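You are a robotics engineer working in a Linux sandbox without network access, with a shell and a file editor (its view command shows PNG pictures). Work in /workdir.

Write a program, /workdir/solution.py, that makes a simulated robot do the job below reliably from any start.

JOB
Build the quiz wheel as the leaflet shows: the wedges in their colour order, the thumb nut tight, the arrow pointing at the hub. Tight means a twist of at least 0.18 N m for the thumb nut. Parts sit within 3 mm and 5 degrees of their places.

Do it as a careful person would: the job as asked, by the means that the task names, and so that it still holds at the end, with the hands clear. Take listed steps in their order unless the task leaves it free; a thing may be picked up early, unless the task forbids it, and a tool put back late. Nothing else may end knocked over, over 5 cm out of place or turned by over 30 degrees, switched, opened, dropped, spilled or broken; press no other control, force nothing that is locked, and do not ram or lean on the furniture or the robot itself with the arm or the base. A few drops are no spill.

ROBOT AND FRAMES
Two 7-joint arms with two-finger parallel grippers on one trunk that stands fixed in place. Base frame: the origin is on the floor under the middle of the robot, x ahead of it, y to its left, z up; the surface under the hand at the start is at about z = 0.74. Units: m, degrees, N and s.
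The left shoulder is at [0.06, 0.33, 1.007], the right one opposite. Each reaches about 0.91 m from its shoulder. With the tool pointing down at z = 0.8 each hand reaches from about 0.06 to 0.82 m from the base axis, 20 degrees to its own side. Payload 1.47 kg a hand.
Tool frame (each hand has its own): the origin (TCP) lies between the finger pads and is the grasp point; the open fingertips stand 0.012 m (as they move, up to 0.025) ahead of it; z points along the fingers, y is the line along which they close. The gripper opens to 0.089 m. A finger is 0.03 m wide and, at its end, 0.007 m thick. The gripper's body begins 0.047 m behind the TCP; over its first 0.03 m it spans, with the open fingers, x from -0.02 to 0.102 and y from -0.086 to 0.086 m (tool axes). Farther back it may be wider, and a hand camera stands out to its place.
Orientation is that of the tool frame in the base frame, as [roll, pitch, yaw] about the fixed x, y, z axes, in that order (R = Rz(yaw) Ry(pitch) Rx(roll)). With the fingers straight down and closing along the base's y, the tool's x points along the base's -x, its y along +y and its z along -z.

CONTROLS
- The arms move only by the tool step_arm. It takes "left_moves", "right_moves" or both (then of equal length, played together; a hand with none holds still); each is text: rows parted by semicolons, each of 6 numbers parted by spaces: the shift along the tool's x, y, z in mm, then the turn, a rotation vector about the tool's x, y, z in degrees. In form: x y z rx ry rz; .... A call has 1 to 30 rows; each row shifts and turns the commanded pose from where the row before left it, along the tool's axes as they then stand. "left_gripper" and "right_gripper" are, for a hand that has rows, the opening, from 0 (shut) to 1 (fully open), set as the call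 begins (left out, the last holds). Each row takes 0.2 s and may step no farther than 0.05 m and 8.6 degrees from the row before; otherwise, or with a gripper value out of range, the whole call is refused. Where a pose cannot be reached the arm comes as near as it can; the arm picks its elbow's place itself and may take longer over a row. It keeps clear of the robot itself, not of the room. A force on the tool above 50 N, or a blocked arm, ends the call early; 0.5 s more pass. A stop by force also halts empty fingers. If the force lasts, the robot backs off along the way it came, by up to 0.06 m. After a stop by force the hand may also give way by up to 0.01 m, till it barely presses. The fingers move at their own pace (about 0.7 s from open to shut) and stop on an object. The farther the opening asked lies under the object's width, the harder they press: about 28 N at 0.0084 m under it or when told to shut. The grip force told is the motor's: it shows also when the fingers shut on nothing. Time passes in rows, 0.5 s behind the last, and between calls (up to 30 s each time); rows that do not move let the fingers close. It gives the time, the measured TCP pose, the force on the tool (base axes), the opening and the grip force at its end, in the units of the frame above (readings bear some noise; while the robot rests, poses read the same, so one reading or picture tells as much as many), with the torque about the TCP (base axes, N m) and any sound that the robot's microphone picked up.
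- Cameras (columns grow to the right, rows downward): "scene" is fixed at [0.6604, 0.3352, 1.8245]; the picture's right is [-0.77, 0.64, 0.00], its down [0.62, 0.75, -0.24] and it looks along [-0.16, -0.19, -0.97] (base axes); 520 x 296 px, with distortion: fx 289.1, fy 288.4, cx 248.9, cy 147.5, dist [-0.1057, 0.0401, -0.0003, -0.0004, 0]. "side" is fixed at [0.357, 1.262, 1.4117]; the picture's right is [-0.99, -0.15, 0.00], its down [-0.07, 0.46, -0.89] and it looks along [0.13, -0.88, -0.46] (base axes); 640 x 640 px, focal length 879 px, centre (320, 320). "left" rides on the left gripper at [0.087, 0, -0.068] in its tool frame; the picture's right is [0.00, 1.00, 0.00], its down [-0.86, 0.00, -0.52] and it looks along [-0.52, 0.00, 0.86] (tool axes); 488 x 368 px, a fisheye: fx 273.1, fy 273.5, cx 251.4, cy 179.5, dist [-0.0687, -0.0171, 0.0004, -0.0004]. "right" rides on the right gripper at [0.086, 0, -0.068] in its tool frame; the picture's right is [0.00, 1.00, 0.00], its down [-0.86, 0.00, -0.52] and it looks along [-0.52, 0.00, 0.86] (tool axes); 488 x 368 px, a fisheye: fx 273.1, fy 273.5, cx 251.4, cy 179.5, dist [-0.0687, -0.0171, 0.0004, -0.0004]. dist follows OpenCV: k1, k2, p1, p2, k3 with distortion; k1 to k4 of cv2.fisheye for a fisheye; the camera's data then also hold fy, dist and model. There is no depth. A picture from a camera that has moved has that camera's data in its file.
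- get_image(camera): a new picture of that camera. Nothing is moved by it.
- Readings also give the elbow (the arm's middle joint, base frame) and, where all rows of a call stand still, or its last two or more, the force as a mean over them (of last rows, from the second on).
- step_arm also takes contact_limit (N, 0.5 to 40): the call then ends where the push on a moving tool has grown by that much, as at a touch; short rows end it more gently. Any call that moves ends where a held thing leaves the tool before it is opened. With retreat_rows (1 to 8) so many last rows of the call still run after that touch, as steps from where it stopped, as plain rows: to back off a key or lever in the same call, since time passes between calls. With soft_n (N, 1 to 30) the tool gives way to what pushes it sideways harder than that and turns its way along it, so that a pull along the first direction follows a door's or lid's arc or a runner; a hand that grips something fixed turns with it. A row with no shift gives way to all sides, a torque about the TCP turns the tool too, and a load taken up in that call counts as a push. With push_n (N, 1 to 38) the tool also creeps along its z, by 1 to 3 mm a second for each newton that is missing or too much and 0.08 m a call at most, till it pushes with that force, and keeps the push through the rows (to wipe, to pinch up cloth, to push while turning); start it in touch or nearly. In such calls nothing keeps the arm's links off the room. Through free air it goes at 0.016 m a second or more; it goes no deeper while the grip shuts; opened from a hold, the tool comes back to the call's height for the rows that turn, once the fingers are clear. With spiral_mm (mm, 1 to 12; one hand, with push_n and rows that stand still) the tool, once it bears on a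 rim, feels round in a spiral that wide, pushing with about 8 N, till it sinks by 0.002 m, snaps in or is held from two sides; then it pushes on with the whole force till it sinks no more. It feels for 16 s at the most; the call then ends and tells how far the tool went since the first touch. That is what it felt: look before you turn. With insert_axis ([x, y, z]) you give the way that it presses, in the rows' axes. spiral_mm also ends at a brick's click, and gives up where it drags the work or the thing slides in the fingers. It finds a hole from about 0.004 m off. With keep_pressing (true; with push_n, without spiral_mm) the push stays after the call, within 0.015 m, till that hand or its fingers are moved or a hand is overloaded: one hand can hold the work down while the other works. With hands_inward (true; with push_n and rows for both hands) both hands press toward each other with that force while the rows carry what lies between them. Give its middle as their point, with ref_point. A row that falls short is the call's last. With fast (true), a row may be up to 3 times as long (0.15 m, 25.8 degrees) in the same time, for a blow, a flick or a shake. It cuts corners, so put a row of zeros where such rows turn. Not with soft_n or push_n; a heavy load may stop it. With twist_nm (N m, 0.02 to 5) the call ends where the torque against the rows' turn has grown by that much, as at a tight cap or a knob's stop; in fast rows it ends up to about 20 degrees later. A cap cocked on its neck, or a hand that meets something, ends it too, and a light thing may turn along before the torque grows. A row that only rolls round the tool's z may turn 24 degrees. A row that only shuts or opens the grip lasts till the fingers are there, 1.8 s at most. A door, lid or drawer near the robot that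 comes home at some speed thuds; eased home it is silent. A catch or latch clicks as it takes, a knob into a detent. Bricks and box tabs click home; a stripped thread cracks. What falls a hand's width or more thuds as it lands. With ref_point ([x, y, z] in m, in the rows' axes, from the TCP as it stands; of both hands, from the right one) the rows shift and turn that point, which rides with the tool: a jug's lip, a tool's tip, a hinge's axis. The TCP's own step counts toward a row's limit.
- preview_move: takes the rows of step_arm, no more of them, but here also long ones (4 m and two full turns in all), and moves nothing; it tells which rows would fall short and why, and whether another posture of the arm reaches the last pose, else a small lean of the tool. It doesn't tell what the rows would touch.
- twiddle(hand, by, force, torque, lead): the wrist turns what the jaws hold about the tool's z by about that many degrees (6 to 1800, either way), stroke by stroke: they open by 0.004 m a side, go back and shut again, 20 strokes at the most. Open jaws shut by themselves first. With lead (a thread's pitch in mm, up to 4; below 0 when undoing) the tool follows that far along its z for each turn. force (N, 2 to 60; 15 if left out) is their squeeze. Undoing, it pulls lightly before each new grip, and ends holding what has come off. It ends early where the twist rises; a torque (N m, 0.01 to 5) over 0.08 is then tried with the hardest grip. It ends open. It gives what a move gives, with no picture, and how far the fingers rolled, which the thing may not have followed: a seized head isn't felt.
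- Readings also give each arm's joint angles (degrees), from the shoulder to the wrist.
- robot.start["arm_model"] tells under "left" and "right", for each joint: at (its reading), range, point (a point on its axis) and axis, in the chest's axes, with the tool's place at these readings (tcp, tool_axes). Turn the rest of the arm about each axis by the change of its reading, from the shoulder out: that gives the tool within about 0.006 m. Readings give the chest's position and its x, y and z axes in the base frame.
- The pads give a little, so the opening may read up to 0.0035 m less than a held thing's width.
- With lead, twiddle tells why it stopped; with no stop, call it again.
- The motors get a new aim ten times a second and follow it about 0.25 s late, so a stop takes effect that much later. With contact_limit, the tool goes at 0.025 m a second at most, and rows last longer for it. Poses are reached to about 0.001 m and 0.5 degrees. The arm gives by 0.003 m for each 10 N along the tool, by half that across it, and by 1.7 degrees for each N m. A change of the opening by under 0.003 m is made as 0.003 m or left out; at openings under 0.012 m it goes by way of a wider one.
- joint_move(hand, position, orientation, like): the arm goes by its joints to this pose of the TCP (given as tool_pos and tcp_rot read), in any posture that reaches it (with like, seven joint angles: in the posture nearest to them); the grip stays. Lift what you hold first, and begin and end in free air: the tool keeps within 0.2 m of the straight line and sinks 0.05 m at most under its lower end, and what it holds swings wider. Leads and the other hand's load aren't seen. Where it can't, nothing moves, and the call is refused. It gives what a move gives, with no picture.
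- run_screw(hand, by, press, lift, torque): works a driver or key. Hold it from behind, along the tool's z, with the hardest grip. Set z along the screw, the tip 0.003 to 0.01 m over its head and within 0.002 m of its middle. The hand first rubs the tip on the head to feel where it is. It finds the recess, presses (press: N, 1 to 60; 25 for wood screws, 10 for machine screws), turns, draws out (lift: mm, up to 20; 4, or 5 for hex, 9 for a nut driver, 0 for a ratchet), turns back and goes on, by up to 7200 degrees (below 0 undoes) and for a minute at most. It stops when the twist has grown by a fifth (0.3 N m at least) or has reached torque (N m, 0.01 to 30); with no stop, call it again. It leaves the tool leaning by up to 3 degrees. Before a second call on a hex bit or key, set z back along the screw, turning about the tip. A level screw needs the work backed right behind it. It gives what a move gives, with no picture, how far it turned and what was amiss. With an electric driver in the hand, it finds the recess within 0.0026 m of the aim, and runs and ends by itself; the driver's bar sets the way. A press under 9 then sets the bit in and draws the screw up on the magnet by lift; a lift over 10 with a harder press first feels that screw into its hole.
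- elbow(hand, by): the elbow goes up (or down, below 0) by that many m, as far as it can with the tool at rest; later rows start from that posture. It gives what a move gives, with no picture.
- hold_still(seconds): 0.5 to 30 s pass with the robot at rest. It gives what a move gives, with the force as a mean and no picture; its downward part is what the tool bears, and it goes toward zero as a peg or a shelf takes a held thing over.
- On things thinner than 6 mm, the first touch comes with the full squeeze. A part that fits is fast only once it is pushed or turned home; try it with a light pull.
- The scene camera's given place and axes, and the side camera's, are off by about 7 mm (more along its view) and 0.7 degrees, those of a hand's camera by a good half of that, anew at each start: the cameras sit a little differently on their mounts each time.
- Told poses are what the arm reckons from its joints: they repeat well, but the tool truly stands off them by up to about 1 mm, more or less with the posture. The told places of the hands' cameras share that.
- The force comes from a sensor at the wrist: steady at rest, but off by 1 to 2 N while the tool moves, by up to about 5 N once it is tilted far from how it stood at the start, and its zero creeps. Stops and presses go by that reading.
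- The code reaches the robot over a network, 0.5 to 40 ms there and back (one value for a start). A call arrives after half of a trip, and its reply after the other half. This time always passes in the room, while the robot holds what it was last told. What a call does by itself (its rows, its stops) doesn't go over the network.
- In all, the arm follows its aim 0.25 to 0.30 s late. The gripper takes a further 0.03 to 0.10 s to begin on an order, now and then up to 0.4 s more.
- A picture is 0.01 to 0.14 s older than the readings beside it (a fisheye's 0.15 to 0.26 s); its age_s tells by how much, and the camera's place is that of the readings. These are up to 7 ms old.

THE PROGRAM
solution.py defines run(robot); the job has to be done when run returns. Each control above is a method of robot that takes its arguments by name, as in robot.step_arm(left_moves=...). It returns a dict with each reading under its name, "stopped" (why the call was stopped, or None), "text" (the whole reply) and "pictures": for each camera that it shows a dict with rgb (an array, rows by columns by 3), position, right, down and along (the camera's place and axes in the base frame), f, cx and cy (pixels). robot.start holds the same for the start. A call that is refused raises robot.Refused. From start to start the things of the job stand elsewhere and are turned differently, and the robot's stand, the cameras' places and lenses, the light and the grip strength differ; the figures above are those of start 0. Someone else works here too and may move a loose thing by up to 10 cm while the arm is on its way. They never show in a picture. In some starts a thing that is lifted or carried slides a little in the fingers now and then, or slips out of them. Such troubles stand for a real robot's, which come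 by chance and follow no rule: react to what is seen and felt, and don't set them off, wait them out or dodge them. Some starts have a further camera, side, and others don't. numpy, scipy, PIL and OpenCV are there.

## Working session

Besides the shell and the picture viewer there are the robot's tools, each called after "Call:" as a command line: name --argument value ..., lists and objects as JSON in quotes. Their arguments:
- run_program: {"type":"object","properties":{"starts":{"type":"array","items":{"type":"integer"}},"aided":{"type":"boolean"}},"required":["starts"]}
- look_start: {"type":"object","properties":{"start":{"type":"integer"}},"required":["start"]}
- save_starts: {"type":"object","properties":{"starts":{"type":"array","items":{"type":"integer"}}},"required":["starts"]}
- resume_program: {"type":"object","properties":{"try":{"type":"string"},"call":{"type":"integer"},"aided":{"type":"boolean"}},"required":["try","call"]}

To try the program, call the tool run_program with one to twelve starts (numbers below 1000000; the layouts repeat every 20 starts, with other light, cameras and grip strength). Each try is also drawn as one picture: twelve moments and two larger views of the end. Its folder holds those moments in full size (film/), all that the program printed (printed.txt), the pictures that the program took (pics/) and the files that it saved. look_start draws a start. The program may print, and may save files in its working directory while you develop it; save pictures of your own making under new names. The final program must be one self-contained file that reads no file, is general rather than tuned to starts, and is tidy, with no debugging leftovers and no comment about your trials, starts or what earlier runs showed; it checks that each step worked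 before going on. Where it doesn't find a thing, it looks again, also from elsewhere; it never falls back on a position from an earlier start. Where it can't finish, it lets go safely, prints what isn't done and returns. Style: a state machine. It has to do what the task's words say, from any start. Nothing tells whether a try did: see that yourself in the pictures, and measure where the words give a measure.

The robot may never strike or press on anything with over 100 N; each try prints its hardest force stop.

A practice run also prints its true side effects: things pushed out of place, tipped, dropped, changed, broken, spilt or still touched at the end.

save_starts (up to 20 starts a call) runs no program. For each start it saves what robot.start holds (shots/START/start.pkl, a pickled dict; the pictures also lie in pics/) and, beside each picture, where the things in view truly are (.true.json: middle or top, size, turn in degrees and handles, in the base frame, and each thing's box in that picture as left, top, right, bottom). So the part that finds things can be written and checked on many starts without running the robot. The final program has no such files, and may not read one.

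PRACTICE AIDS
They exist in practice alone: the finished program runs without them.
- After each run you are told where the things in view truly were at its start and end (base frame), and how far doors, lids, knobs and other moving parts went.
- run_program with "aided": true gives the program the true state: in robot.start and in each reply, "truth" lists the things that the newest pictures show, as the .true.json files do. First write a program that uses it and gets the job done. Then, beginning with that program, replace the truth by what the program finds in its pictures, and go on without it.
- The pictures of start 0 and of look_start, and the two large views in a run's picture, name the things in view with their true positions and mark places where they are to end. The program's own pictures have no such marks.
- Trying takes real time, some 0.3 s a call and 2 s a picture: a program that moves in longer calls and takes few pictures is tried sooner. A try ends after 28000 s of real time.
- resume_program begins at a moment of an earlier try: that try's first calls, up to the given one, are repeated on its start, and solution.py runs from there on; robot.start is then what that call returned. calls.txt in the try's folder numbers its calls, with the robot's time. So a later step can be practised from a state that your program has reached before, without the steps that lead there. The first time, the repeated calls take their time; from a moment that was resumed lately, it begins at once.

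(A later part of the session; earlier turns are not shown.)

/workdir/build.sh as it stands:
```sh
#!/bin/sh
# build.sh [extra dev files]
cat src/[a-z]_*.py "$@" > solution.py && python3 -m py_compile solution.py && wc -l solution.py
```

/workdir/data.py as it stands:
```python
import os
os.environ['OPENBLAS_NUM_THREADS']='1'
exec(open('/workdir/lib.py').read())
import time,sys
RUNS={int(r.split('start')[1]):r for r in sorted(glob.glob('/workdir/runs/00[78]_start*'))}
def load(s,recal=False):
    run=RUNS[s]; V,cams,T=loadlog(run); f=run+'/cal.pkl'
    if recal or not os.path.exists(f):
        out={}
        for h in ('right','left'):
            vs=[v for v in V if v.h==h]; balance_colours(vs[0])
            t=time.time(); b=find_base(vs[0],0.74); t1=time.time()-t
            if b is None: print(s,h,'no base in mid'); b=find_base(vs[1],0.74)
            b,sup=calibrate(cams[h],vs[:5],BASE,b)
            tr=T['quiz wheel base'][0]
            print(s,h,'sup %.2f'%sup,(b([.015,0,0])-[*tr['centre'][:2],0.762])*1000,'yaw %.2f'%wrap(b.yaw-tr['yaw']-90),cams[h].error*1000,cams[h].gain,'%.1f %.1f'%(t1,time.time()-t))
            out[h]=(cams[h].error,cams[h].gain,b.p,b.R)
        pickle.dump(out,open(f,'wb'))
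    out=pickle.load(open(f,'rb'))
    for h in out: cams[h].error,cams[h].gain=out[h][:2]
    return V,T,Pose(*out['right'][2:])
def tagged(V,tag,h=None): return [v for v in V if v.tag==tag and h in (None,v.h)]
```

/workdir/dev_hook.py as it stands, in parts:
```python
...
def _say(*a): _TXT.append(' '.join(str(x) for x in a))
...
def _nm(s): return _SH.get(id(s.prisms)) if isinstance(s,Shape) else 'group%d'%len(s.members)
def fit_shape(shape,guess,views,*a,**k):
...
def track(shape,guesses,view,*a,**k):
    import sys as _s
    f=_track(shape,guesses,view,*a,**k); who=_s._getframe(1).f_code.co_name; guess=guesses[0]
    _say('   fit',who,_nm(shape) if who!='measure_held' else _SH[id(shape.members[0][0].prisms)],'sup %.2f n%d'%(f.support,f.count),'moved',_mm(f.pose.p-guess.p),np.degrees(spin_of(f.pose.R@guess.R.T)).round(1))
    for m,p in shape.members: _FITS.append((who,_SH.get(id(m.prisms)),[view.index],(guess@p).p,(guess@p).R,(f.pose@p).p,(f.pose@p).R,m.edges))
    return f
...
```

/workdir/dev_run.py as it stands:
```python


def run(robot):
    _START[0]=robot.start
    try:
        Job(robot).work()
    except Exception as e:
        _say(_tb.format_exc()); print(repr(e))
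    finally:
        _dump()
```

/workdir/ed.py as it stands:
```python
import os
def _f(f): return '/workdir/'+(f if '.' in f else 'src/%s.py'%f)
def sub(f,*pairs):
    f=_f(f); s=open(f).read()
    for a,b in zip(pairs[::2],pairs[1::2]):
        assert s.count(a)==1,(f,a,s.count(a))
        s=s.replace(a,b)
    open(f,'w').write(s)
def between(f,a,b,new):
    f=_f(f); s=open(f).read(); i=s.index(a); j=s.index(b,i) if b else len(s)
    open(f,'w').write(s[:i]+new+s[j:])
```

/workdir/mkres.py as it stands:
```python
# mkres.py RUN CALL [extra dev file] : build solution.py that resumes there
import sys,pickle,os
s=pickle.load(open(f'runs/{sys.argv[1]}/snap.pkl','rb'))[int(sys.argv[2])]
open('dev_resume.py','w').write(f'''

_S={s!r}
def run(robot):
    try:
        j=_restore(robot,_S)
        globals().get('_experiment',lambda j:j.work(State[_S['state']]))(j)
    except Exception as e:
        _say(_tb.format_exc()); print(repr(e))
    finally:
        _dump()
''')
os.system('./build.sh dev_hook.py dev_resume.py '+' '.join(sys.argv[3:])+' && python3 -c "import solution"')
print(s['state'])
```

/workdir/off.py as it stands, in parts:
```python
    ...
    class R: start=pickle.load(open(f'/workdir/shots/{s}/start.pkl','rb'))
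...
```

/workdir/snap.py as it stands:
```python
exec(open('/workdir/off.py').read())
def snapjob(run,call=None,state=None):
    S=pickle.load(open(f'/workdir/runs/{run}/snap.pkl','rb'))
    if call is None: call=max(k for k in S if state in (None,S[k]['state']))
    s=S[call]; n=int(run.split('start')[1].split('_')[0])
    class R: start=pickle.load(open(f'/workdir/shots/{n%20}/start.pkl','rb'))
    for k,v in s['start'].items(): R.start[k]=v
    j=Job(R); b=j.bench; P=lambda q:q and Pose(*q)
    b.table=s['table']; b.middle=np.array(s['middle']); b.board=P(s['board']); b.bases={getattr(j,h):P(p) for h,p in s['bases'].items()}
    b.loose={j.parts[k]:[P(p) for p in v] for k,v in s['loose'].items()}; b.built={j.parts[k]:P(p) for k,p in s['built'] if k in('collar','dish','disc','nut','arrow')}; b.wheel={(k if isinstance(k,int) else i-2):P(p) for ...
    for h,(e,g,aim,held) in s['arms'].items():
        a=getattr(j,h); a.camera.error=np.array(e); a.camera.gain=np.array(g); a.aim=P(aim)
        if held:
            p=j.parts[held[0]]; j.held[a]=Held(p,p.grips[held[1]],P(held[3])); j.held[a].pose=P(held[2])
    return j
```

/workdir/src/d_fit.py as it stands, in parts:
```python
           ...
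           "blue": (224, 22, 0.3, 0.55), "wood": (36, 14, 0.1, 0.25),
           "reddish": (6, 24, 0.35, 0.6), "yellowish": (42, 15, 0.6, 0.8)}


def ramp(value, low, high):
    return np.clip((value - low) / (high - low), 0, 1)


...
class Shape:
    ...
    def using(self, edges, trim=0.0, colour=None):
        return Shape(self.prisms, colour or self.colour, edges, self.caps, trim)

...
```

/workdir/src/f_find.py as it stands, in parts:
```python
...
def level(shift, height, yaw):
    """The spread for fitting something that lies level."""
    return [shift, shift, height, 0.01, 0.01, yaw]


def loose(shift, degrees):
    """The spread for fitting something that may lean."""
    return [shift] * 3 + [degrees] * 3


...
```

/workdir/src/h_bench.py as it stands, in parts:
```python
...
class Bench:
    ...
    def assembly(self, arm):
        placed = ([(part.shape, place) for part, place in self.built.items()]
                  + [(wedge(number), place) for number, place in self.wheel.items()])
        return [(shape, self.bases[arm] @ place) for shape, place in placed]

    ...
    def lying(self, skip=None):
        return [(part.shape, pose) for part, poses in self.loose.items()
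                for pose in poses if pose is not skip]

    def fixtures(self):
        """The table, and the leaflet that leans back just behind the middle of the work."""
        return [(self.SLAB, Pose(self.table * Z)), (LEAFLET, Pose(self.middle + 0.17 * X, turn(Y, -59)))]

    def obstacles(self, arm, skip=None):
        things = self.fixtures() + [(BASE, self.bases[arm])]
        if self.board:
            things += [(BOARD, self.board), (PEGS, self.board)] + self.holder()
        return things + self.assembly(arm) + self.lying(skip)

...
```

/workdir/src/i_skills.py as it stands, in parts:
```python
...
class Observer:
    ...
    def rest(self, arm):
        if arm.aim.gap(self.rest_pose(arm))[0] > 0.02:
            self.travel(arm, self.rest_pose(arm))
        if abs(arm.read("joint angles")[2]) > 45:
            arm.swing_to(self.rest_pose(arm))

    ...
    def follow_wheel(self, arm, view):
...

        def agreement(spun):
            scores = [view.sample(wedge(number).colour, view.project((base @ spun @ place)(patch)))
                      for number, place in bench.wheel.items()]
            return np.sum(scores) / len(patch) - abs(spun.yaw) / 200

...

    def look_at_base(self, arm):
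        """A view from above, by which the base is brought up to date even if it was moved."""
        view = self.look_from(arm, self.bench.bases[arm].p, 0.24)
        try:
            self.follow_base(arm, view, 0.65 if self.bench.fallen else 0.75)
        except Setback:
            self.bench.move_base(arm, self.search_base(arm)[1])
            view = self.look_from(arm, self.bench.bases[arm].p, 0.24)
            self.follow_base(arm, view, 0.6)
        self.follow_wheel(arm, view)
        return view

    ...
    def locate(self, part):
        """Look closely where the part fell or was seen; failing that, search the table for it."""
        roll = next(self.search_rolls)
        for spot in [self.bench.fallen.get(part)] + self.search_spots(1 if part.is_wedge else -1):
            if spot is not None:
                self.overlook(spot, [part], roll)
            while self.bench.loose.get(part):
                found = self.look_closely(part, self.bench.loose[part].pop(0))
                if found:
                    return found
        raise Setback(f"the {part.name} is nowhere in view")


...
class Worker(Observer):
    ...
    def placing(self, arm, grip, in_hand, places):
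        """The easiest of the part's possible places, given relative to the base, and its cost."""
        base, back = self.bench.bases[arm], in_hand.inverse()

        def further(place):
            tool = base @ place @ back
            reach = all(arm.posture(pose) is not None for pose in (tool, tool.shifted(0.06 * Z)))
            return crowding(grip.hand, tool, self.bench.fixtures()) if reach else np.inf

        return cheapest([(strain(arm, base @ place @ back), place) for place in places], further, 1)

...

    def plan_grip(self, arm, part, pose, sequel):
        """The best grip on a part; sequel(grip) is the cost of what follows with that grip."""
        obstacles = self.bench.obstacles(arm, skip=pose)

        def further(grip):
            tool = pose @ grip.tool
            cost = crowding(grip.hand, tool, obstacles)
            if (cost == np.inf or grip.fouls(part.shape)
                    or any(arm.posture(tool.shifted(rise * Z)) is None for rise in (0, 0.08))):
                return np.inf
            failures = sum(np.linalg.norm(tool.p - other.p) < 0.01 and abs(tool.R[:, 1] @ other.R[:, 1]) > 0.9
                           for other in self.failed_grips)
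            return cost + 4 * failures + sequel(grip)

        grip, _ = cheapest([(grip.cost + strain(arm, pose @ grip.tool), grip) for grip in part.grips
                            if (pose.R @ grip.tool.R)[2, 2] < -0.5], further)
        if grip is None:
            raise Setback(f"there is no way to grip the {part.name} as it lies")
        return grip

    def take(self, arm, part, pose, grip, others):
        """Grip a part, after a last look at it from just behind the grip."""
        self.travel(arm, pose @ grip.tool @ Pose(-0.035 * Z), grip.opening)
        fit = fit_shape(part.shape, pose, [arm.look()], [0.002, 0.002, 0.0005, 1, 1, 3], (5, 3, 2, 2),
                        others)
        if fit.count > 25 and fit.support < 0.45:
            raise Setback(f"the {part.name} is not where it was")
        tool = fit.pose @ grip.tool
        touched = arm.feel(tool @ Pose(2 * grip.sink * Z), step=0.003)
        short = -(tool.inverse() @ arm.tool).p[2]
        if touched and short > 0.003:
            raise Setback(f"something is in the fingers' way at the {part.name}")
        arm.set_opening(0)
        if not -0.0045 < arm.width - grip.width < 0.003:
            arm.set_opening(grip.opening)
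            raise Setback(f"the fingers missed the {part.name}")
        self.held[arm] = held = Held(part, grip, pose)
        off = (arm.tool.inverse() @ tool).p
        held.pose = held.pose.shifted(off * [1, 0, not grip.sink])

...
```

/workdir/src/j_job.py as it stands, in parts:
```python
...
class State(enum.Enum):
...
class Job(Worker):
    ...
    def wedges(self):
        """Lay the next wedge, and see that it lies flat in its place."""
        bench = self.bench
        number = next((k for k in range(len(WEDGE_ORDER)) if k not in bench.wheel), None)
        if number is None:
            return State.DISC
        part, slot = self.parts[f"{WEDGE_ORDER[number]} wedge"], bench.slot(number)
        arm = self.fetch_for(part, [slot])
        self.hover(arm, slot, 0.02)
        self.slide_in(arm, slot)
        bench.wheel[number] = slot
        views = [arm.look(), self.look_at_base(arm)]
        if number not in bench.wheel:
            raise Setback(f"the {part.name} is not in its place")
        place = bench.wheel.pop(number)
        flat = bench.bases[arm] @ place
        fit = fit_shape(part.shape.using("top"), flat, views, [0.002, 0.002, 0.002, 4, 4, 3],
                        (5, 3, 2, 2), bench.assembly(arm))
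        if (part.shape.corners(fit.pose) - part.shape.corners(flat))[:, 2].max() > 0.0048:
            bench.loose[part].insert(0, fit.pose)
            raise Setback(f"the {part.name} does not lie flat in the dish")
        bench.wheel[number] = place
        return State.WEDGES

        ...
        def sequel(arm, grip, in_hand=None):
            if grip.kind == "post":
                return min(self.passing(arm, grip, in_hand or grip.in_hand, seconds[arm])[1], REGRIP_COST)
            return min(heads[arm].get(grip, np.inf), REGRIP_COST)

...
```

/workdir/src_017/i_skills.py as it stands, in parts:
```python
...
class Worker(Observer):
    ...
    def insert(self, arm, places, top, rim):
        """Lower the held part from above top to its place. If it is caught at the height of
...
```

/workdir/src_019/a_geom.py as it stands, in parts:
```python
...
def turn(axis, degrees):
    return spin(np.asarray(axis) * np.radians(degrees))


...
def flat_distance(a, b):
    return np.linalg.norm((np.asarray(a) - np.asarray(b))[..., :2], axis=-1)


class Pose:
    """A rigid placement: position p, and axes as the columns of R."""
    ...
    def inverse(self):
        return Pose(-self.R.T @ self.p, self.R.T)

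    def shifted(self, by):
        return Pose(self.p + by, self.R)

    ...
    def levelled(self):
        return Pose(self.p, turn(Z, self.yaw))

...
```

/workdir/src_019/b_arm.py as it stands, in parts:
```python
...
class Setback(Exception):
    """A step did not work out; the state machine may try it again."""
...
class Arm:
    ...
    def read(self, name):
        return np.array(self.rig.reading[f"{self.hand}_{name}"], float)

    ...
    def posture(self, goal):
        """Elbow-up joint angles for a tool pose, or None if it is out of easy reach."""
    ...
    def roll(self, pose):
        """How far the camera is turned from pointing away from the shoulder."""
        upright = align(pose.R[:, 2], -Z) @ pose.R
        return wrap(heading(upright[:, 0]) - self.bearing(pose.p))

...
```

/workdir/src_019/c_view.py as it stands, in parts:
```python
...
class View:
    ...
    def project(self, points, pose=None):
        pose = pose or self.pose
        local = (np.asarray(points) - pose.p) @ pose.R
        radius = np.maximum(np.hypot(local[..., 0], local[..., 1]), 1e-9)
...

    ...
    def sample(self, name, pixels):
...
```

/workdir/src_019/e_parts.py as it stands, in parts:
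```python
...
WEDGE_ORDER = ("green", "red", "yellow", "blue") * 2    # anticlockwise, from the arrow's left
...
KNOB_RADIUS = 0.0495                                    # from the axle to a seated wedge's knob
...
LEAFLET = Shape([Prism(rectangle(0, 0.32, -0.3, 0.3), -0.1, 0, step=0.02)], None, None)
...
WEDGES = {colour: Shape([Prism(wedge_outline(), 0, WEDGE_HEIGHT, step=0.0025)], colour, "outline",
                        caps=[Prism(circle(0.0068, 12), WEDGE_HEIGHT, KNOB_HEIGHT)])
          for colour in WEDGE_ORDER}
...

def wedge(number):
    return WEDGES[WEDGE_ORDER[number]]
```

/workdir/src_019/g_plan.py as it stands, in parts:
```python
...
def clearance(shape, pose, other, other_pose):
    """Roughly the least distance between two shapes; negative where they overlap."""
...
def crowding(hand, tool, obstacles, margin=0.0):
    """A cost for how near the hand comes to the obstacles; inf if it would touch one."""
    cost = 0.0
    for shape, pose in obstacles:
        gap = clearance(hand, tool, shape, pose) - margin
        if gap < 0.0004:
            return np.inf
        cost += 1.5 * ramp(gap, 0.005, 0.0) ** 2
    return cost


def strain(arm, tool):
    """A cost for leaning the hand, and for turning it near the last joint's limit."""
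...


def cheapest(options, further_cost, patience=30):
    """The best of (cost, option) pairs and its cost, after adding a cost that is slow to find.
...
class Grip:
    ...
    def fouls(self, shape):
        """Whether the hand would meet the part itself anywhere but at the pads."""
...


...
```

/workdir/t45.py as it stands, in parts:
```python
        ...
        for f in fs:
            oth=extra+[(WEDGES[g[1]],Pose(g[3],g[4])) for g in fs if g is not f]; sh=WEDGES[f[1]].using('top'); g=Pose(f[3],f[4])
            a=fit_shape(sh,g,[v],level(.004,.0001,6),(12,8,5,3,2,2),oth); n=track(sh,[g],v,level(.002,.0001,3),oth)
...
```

View /workdir/v/a.png

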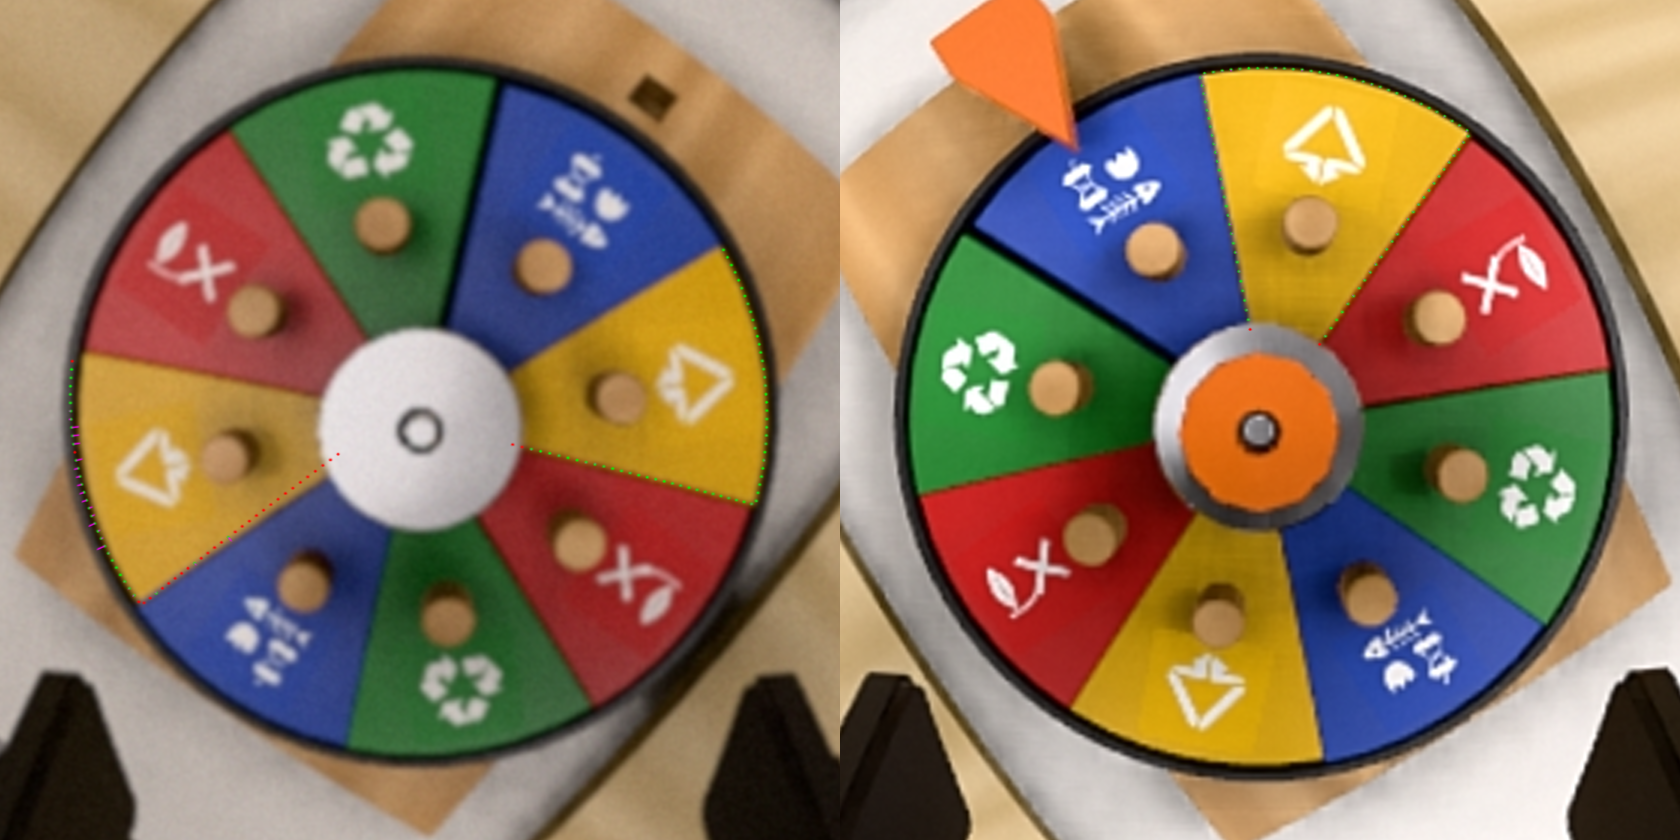

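```bash
cd /workdir && cat > e.py <<'EOF'
from ed import *
sub('d_fit','''           "reddish": (6, 24, 0.35, 0.6), "yellowish": (42, 15, 0.6, 0.8)}
''','''           "reddish": (6, 24, 0.35, 0.6), "yellowish": (42, 15, 0.6, 0.8),
           "faint red": (358, 16, 0.2, 0.35), "faint yellow": (47, 11, 0.3, 0.45),
           "faint green": (130, 35, 0.15, 0.3), "faint blue": (224, 22, 0.2, 0.35)}
''')
sub('e_parts','''def wedge(number):
    return WEDGES[WEDGE_ORDER[number]]''','''def wedge(number):
    return WEDGES[WEDGE_ORDER[number]]


def laid_wedge(number):
    """A wedge as it shows in the dish, where even a colour paled by glare tells it from the rest."""
    return wedge(number).using("top", colour=f"faint {WEDGE_ORDER[number]}")''')
between('i_skills','        def agreement(spun):','    def look_at_base','''        def agreement(number, place):
            return view.sample(f"faint {WEDGE_ORDER[number]}", view.project((base @ place)(patch))).mean()

        spun = max((Pose(R=turn(Z, yaw)) for yaw in range(-180, 180, 3)), key=lambda spun: sum(
            agreement(number, spun @ place) for number, place in bench.wheel.items()) - abs(spun.yaw) / 200)
        bench.wheel = {number: spun @ place for number, place in bench.wheel.items()}
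        for number, place in list(bench.wheel.items()):
            del bench.wheel[number]
            fit = track(laid_wedge(number), [base @ place], view, level(0.002, 0.0001, 3), bench.assembly(arm))
            seen = (base.inverse() @ fit.pose).levelled()
            if fit.support > 0.5 and flat_distance(seen(-KNOB_RADIUS * X), np.zeros(3)) < 0.005:
                bench.wheel[number] = seen
            elif bench.fallen or fit.support <= 0.5 and agreement(number, place) > 0.8:
                bench.wheel[number] = place
            else:
                bench.loose[self.parts[f"{WEDGE_ORDER[number]} wedge"]].insert(0, fit.pose)

''')
sub('j_job','''fit_shape(part.shape.using("top"), flat, views''','''fit_shape(laid_wedge(number), flat, views''',
'''        if number is None:
            return State.DISC''','''        if number is None:
            return State.CHECK if self.parts["disc"] in bench.built else State.DISC''')
sub('g_plan','''    """A cost for how near the hand comes to the obstacles; inf if it would touch one."""
    cost = 0.0
    for shape, pose in obstacles:
        gap = clearance(hand, tool, shape, pose) - margin
        if gap < 0.0004:
            return np.inf
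        cost += 1.5 * ramp(gap, 0.005, 0.0) ** 2
    return cost
''','''    """A cost for how near the hand comes to the obstacles; inf if it would touch one. The
    leaflet's place is only roughly known, so its room is costly rather than barred."""
    cost = 0.0
    for shape, pose in obstacles:
        gap = clearance(hand, tool, shape, pose) - margin
        if shape is LEAFLET:
            cost += 200 * max(0, 0.005 - gap)
        elif gap < 0.0004:
            return np.inf
        else:
            cost += 1.5 * ramp(gap, 0.005, 0.0) ** 2
    return cost
''')
between('i_skills','    def plan_grip(','    def take(','''    def plan_grip(self, arm, part, pose, sequel):
        """The best grip on a part; sequel(grip) is the cost of what follows with that grip. Where
        the parts noted around it leave no way, the fingers will have to feel whether they are there."""
        def further(obstacles, grip):
            tool = pose @ grip.tool
            cost = crowding(grip.hand, tool, obstacles)
            if (cost == np.inf or grip.fouls(part.shape)
                    or any(arm.posture(tool.shifted(rise * Z)) is None for rise in (0, 0.08))):
                return np.inf
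            failures = sum(np.linalg.norm(tool.p - other.p) < 0.01 and abs(tool.R[:, 1] @ other.R[:, 1]) > 0.9
                           for other in self.failed_grips)
            return cost + 4 * failures + sequel(grip)

        options = [(grip.cost + strain(arm, pose @ grip.tool), grip) for grip in part.grips
                   if (pose.R @ grip.tool.R)[2, 2] < -0.5]
        for around in (self.bench.lying(skip=pose), []):
            grip, _ = cheapest(options, functools.partial(further, self.bench.obstacles(arm) + around))
            if grip:
                return grip
        raise Setback(f"there is no way to grip the {part.name} as it lies")

''')
sub('h_bench','def obstacles(self, arm, skip=None):','def obstacles(self, arm):','return things + self.assembly(arm) + self.lying(skip)','return things + self.assembly(arm)')
sub('dev_hook.py','''    _say('   fit',who,_nm(shape) if who''','''    if who!='follow_wheel' or f.support<0.75: _say('   fit',who,_nm(shape) if who''')
EOF
python3 e.py; sed -i "s/sh=WEDGES\[f\[1\]\].using('top')/sh=WEDGES[f[1]].using('top',colour='faint '+f[1])/" t45.py; python3 t45.py 022_start120 022_start139 022_start123 022_start137; cat off.py | head -20; cat > t47.py <<'EOF'
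exec(open('snap.py').read())
j=snapjob('022_start131',state='WEDGES'); b=j.bench; p=j.parts['blue wedge']; pose=b.loose[p][0]
print(pose.p,pose.yaw,b.middle)
slot=b.slot(7); a=j.left
g=j.plan_grip(a,p,pose,lambda g:j.placing(a,g,g.in_hand,[slot])[1]); t=pose@g.tool
print(g.cost,a.roll(t),180-t.tilt,clearance(g.hand,t,*b.fixtures()[1]),j.placing(a,g,g.in_hand,[slot])[1])
EOF
python3 t47.py
```

```text
022_start120 82 red [0.67 0.98 2.33 0.91 3.03]
022_start120 97 min [0.67 0.79 0.38 0.38 0.  ] max [1.   1.   4.33 2.67 3.81]
022_start139 68 min [0.82 0.82 0.25 0.24 0.  ] max [1.   1.   4.58 2.18 4.59]
022_start123 77 min [0.74 0.73 0.84 0.6  0.  ] max [1.   1.   2.88 2.85 2.7 ]
022_start137 82 green [0.68 0.93 2.21 1.15 3.08]
022_start137 74 min [0.68 0.86 0.16 0.17 0.  ] max [1.   1.   3.2  3.13 3.08]
exec(open('/workdir/data.py').read())
for f in sorted(glob.glob('/workdir/src/[h-z]_*.py')): exec(compile(open(f).read(),f,'exec'))
W={s:{k:Pose(*v) if isinstance(v,tuple) else v for k,v in w.items()} for s,w in pickle.load(open('/workdir/world.pkl','rb')).items()}
NM={'bearing collar':'collar','hub disc':'disc','thumb nut':'nut','wheel dish':'dish','arrow pointer':'arrow'}
def job(s):
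    class R: start=pickle.load(open(f'/workdir/shots/{s}/start.pkl','rb'))
    j=Job(R); w=W[s]; b=j.bench
    b.table=w['table']; b.middle=w['base']([.015,0,-.022]); b.board=w['board']; b.bases={j.left:w['base'],j.right:w['base']}
    b.loose={j.parts[n]:[w[k]] for k,n in NM.items()}
    return j
[0.74 0.3  0.75] -56.15193431229652 [ 0.57 -0.    0.74]
0.00505679012345679 -73.573988848029 1.2117494348034938 -0.008299724859018004 0.0001109966783988777
```

```bash
cd /workdir && python3 - <<'EOF'
from ed import *
sub('i_skills','for place in places], further, 1)','for place in places], further, 6)',
'''        raise Setback(f"the {part.name} is nowhere in view")''','''        part.sure = max(0.55, part.sure - 0.06)
        raise Setback(f"the {part.name} is nowhere in view")''')
EOF
grep -ih "sound\|crack\|thud\|click" runs/022_*/trace.txt | cut -c1-200 | sort | uniq -c | sort -rn | head -5; grep -h "text:" runs/022_start126/trace.txt | cut -c1-330; grep -n "STATE WEDGES" runs/022_start131/trace.txt | sed -n 8,9p
```

```text
      1       text: heard: thud
      text: fingers rolled: 1090.0 / strokes: 7
      text: fingers rolled: 900.0 / strokes: 6
      text: fingers rolled: 183.0 / strokes: 4
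227:STATE WEDGES call 374 t 618.6
247:STATE WEDGES call 414 t 679.7
```

```bash
cd /workdir && python3 mkres.py 022_start131 374
```

```text
2072 solution.py
WEDGES
```

Call:
resume_program --try "022_start131" --call 374 --aided true

```text
start 131: the program ran to its end; ended at 1029 s after 174 calls; force stops 0; side effects: none; picture: runs/023_start131/film.png
truly, at the start (base frame, m): quiz wheel base middle [0.571, -0.001, 0.782], turned -85.0 degrees; bearing collar middle [0.458, -0.142, 0.754], turned 130.0 degrees; wheel dish middle [0.65, -0.292, 0.767], turned 90.0 degrees; blue wedge middle [0.745, 0.292, 0.761], turned -146.0 degrees; yellow wedge middle [0.707, 0.188, 0.761], turned -90.0 degrees; red wedge middle [0.501, 0.185, 0.761], turned 50.0 degrees; green wedge middle [0.511, 0.288, 0.761], turned -84.0 degrees; blue wedge middle [0.623, 0.288, 0.761], turned -166.0 degrees; yellow wedge middle [0.609, 0.188, 0.761], turned -93.0 degrees; red wedge middle [0.659, 0.451, 0.759], turned -32.0 degrees; green wedge middle [0.52, 0.463, 0.758], turned -16.0 degrees; hub disc middle [0.492, -0.252, 0.756], turned 90.0 degrees; arrow pointer middle [0.492, -0.389, 0.791], turned -180.0 degrees; thumb nut middle [0.492, -0.322, 0.76], turned 90.0 degrees; wedge board middle [0.61, 0.288, 0.744], turned -90.0 degrees; wheel parts board middle [0.61, -0.292, 0.758], turned -90.0 degrees
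truly, at the end (base frame, m): quiz wheel base middle [0.571, -0.001, 0.782], turned -85.0 degrees; bearing collar middle [0.556, -0.002, 0.768], turned -160.0 degrees; wheel dish middle [0.556, -0.002, 0.789], turned 115.0 degrees; blue wedge middle [0.613, 0.001, 0.792], turned -88.0 degrees; yellow wedge middle [0.597, -0.041, 0.792], turned -133.0 degrees; red wedge middle [0.553, 0.056, 0.792], turned 3.0 degrees; green wedge middle [0.594, 0.041, 0.792], turned -42.0 degrees; blue wedge middle [0.498, -0.003, 0.792], turned 92.0 degrees; yellow wedge middle [0.514, 0.037, 0.792], turned 48.0 degrees; red wedge middle [0.557, -0.06, 0.792], turned -178.0 degrees; green wedge middle [0.515, -0.043, 0.792], turned 137.0 degrees; hub disc middle [0.557, -0.002, 0.81], turned 93.0 degrees; arrow pointer middle [0.66, 0.006, 0.782], turned -85.0 degrees; thumb nut middle [0.556, -0.002, 0.822], turned 142.0 degrees; wheel parts board middle [0.61, -0.292, 0.758], turned -90.0 degrees; wedge board middle [0.61, 0.288, 0.744], turned -90.0 degrees
The wheel is built.
```

```bash
cd /workdir && ./build.sh dev_hook.py dev_run.py; python3 -c "import solution"; cp -r src src_024
```

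```text
2071 solution.py
```

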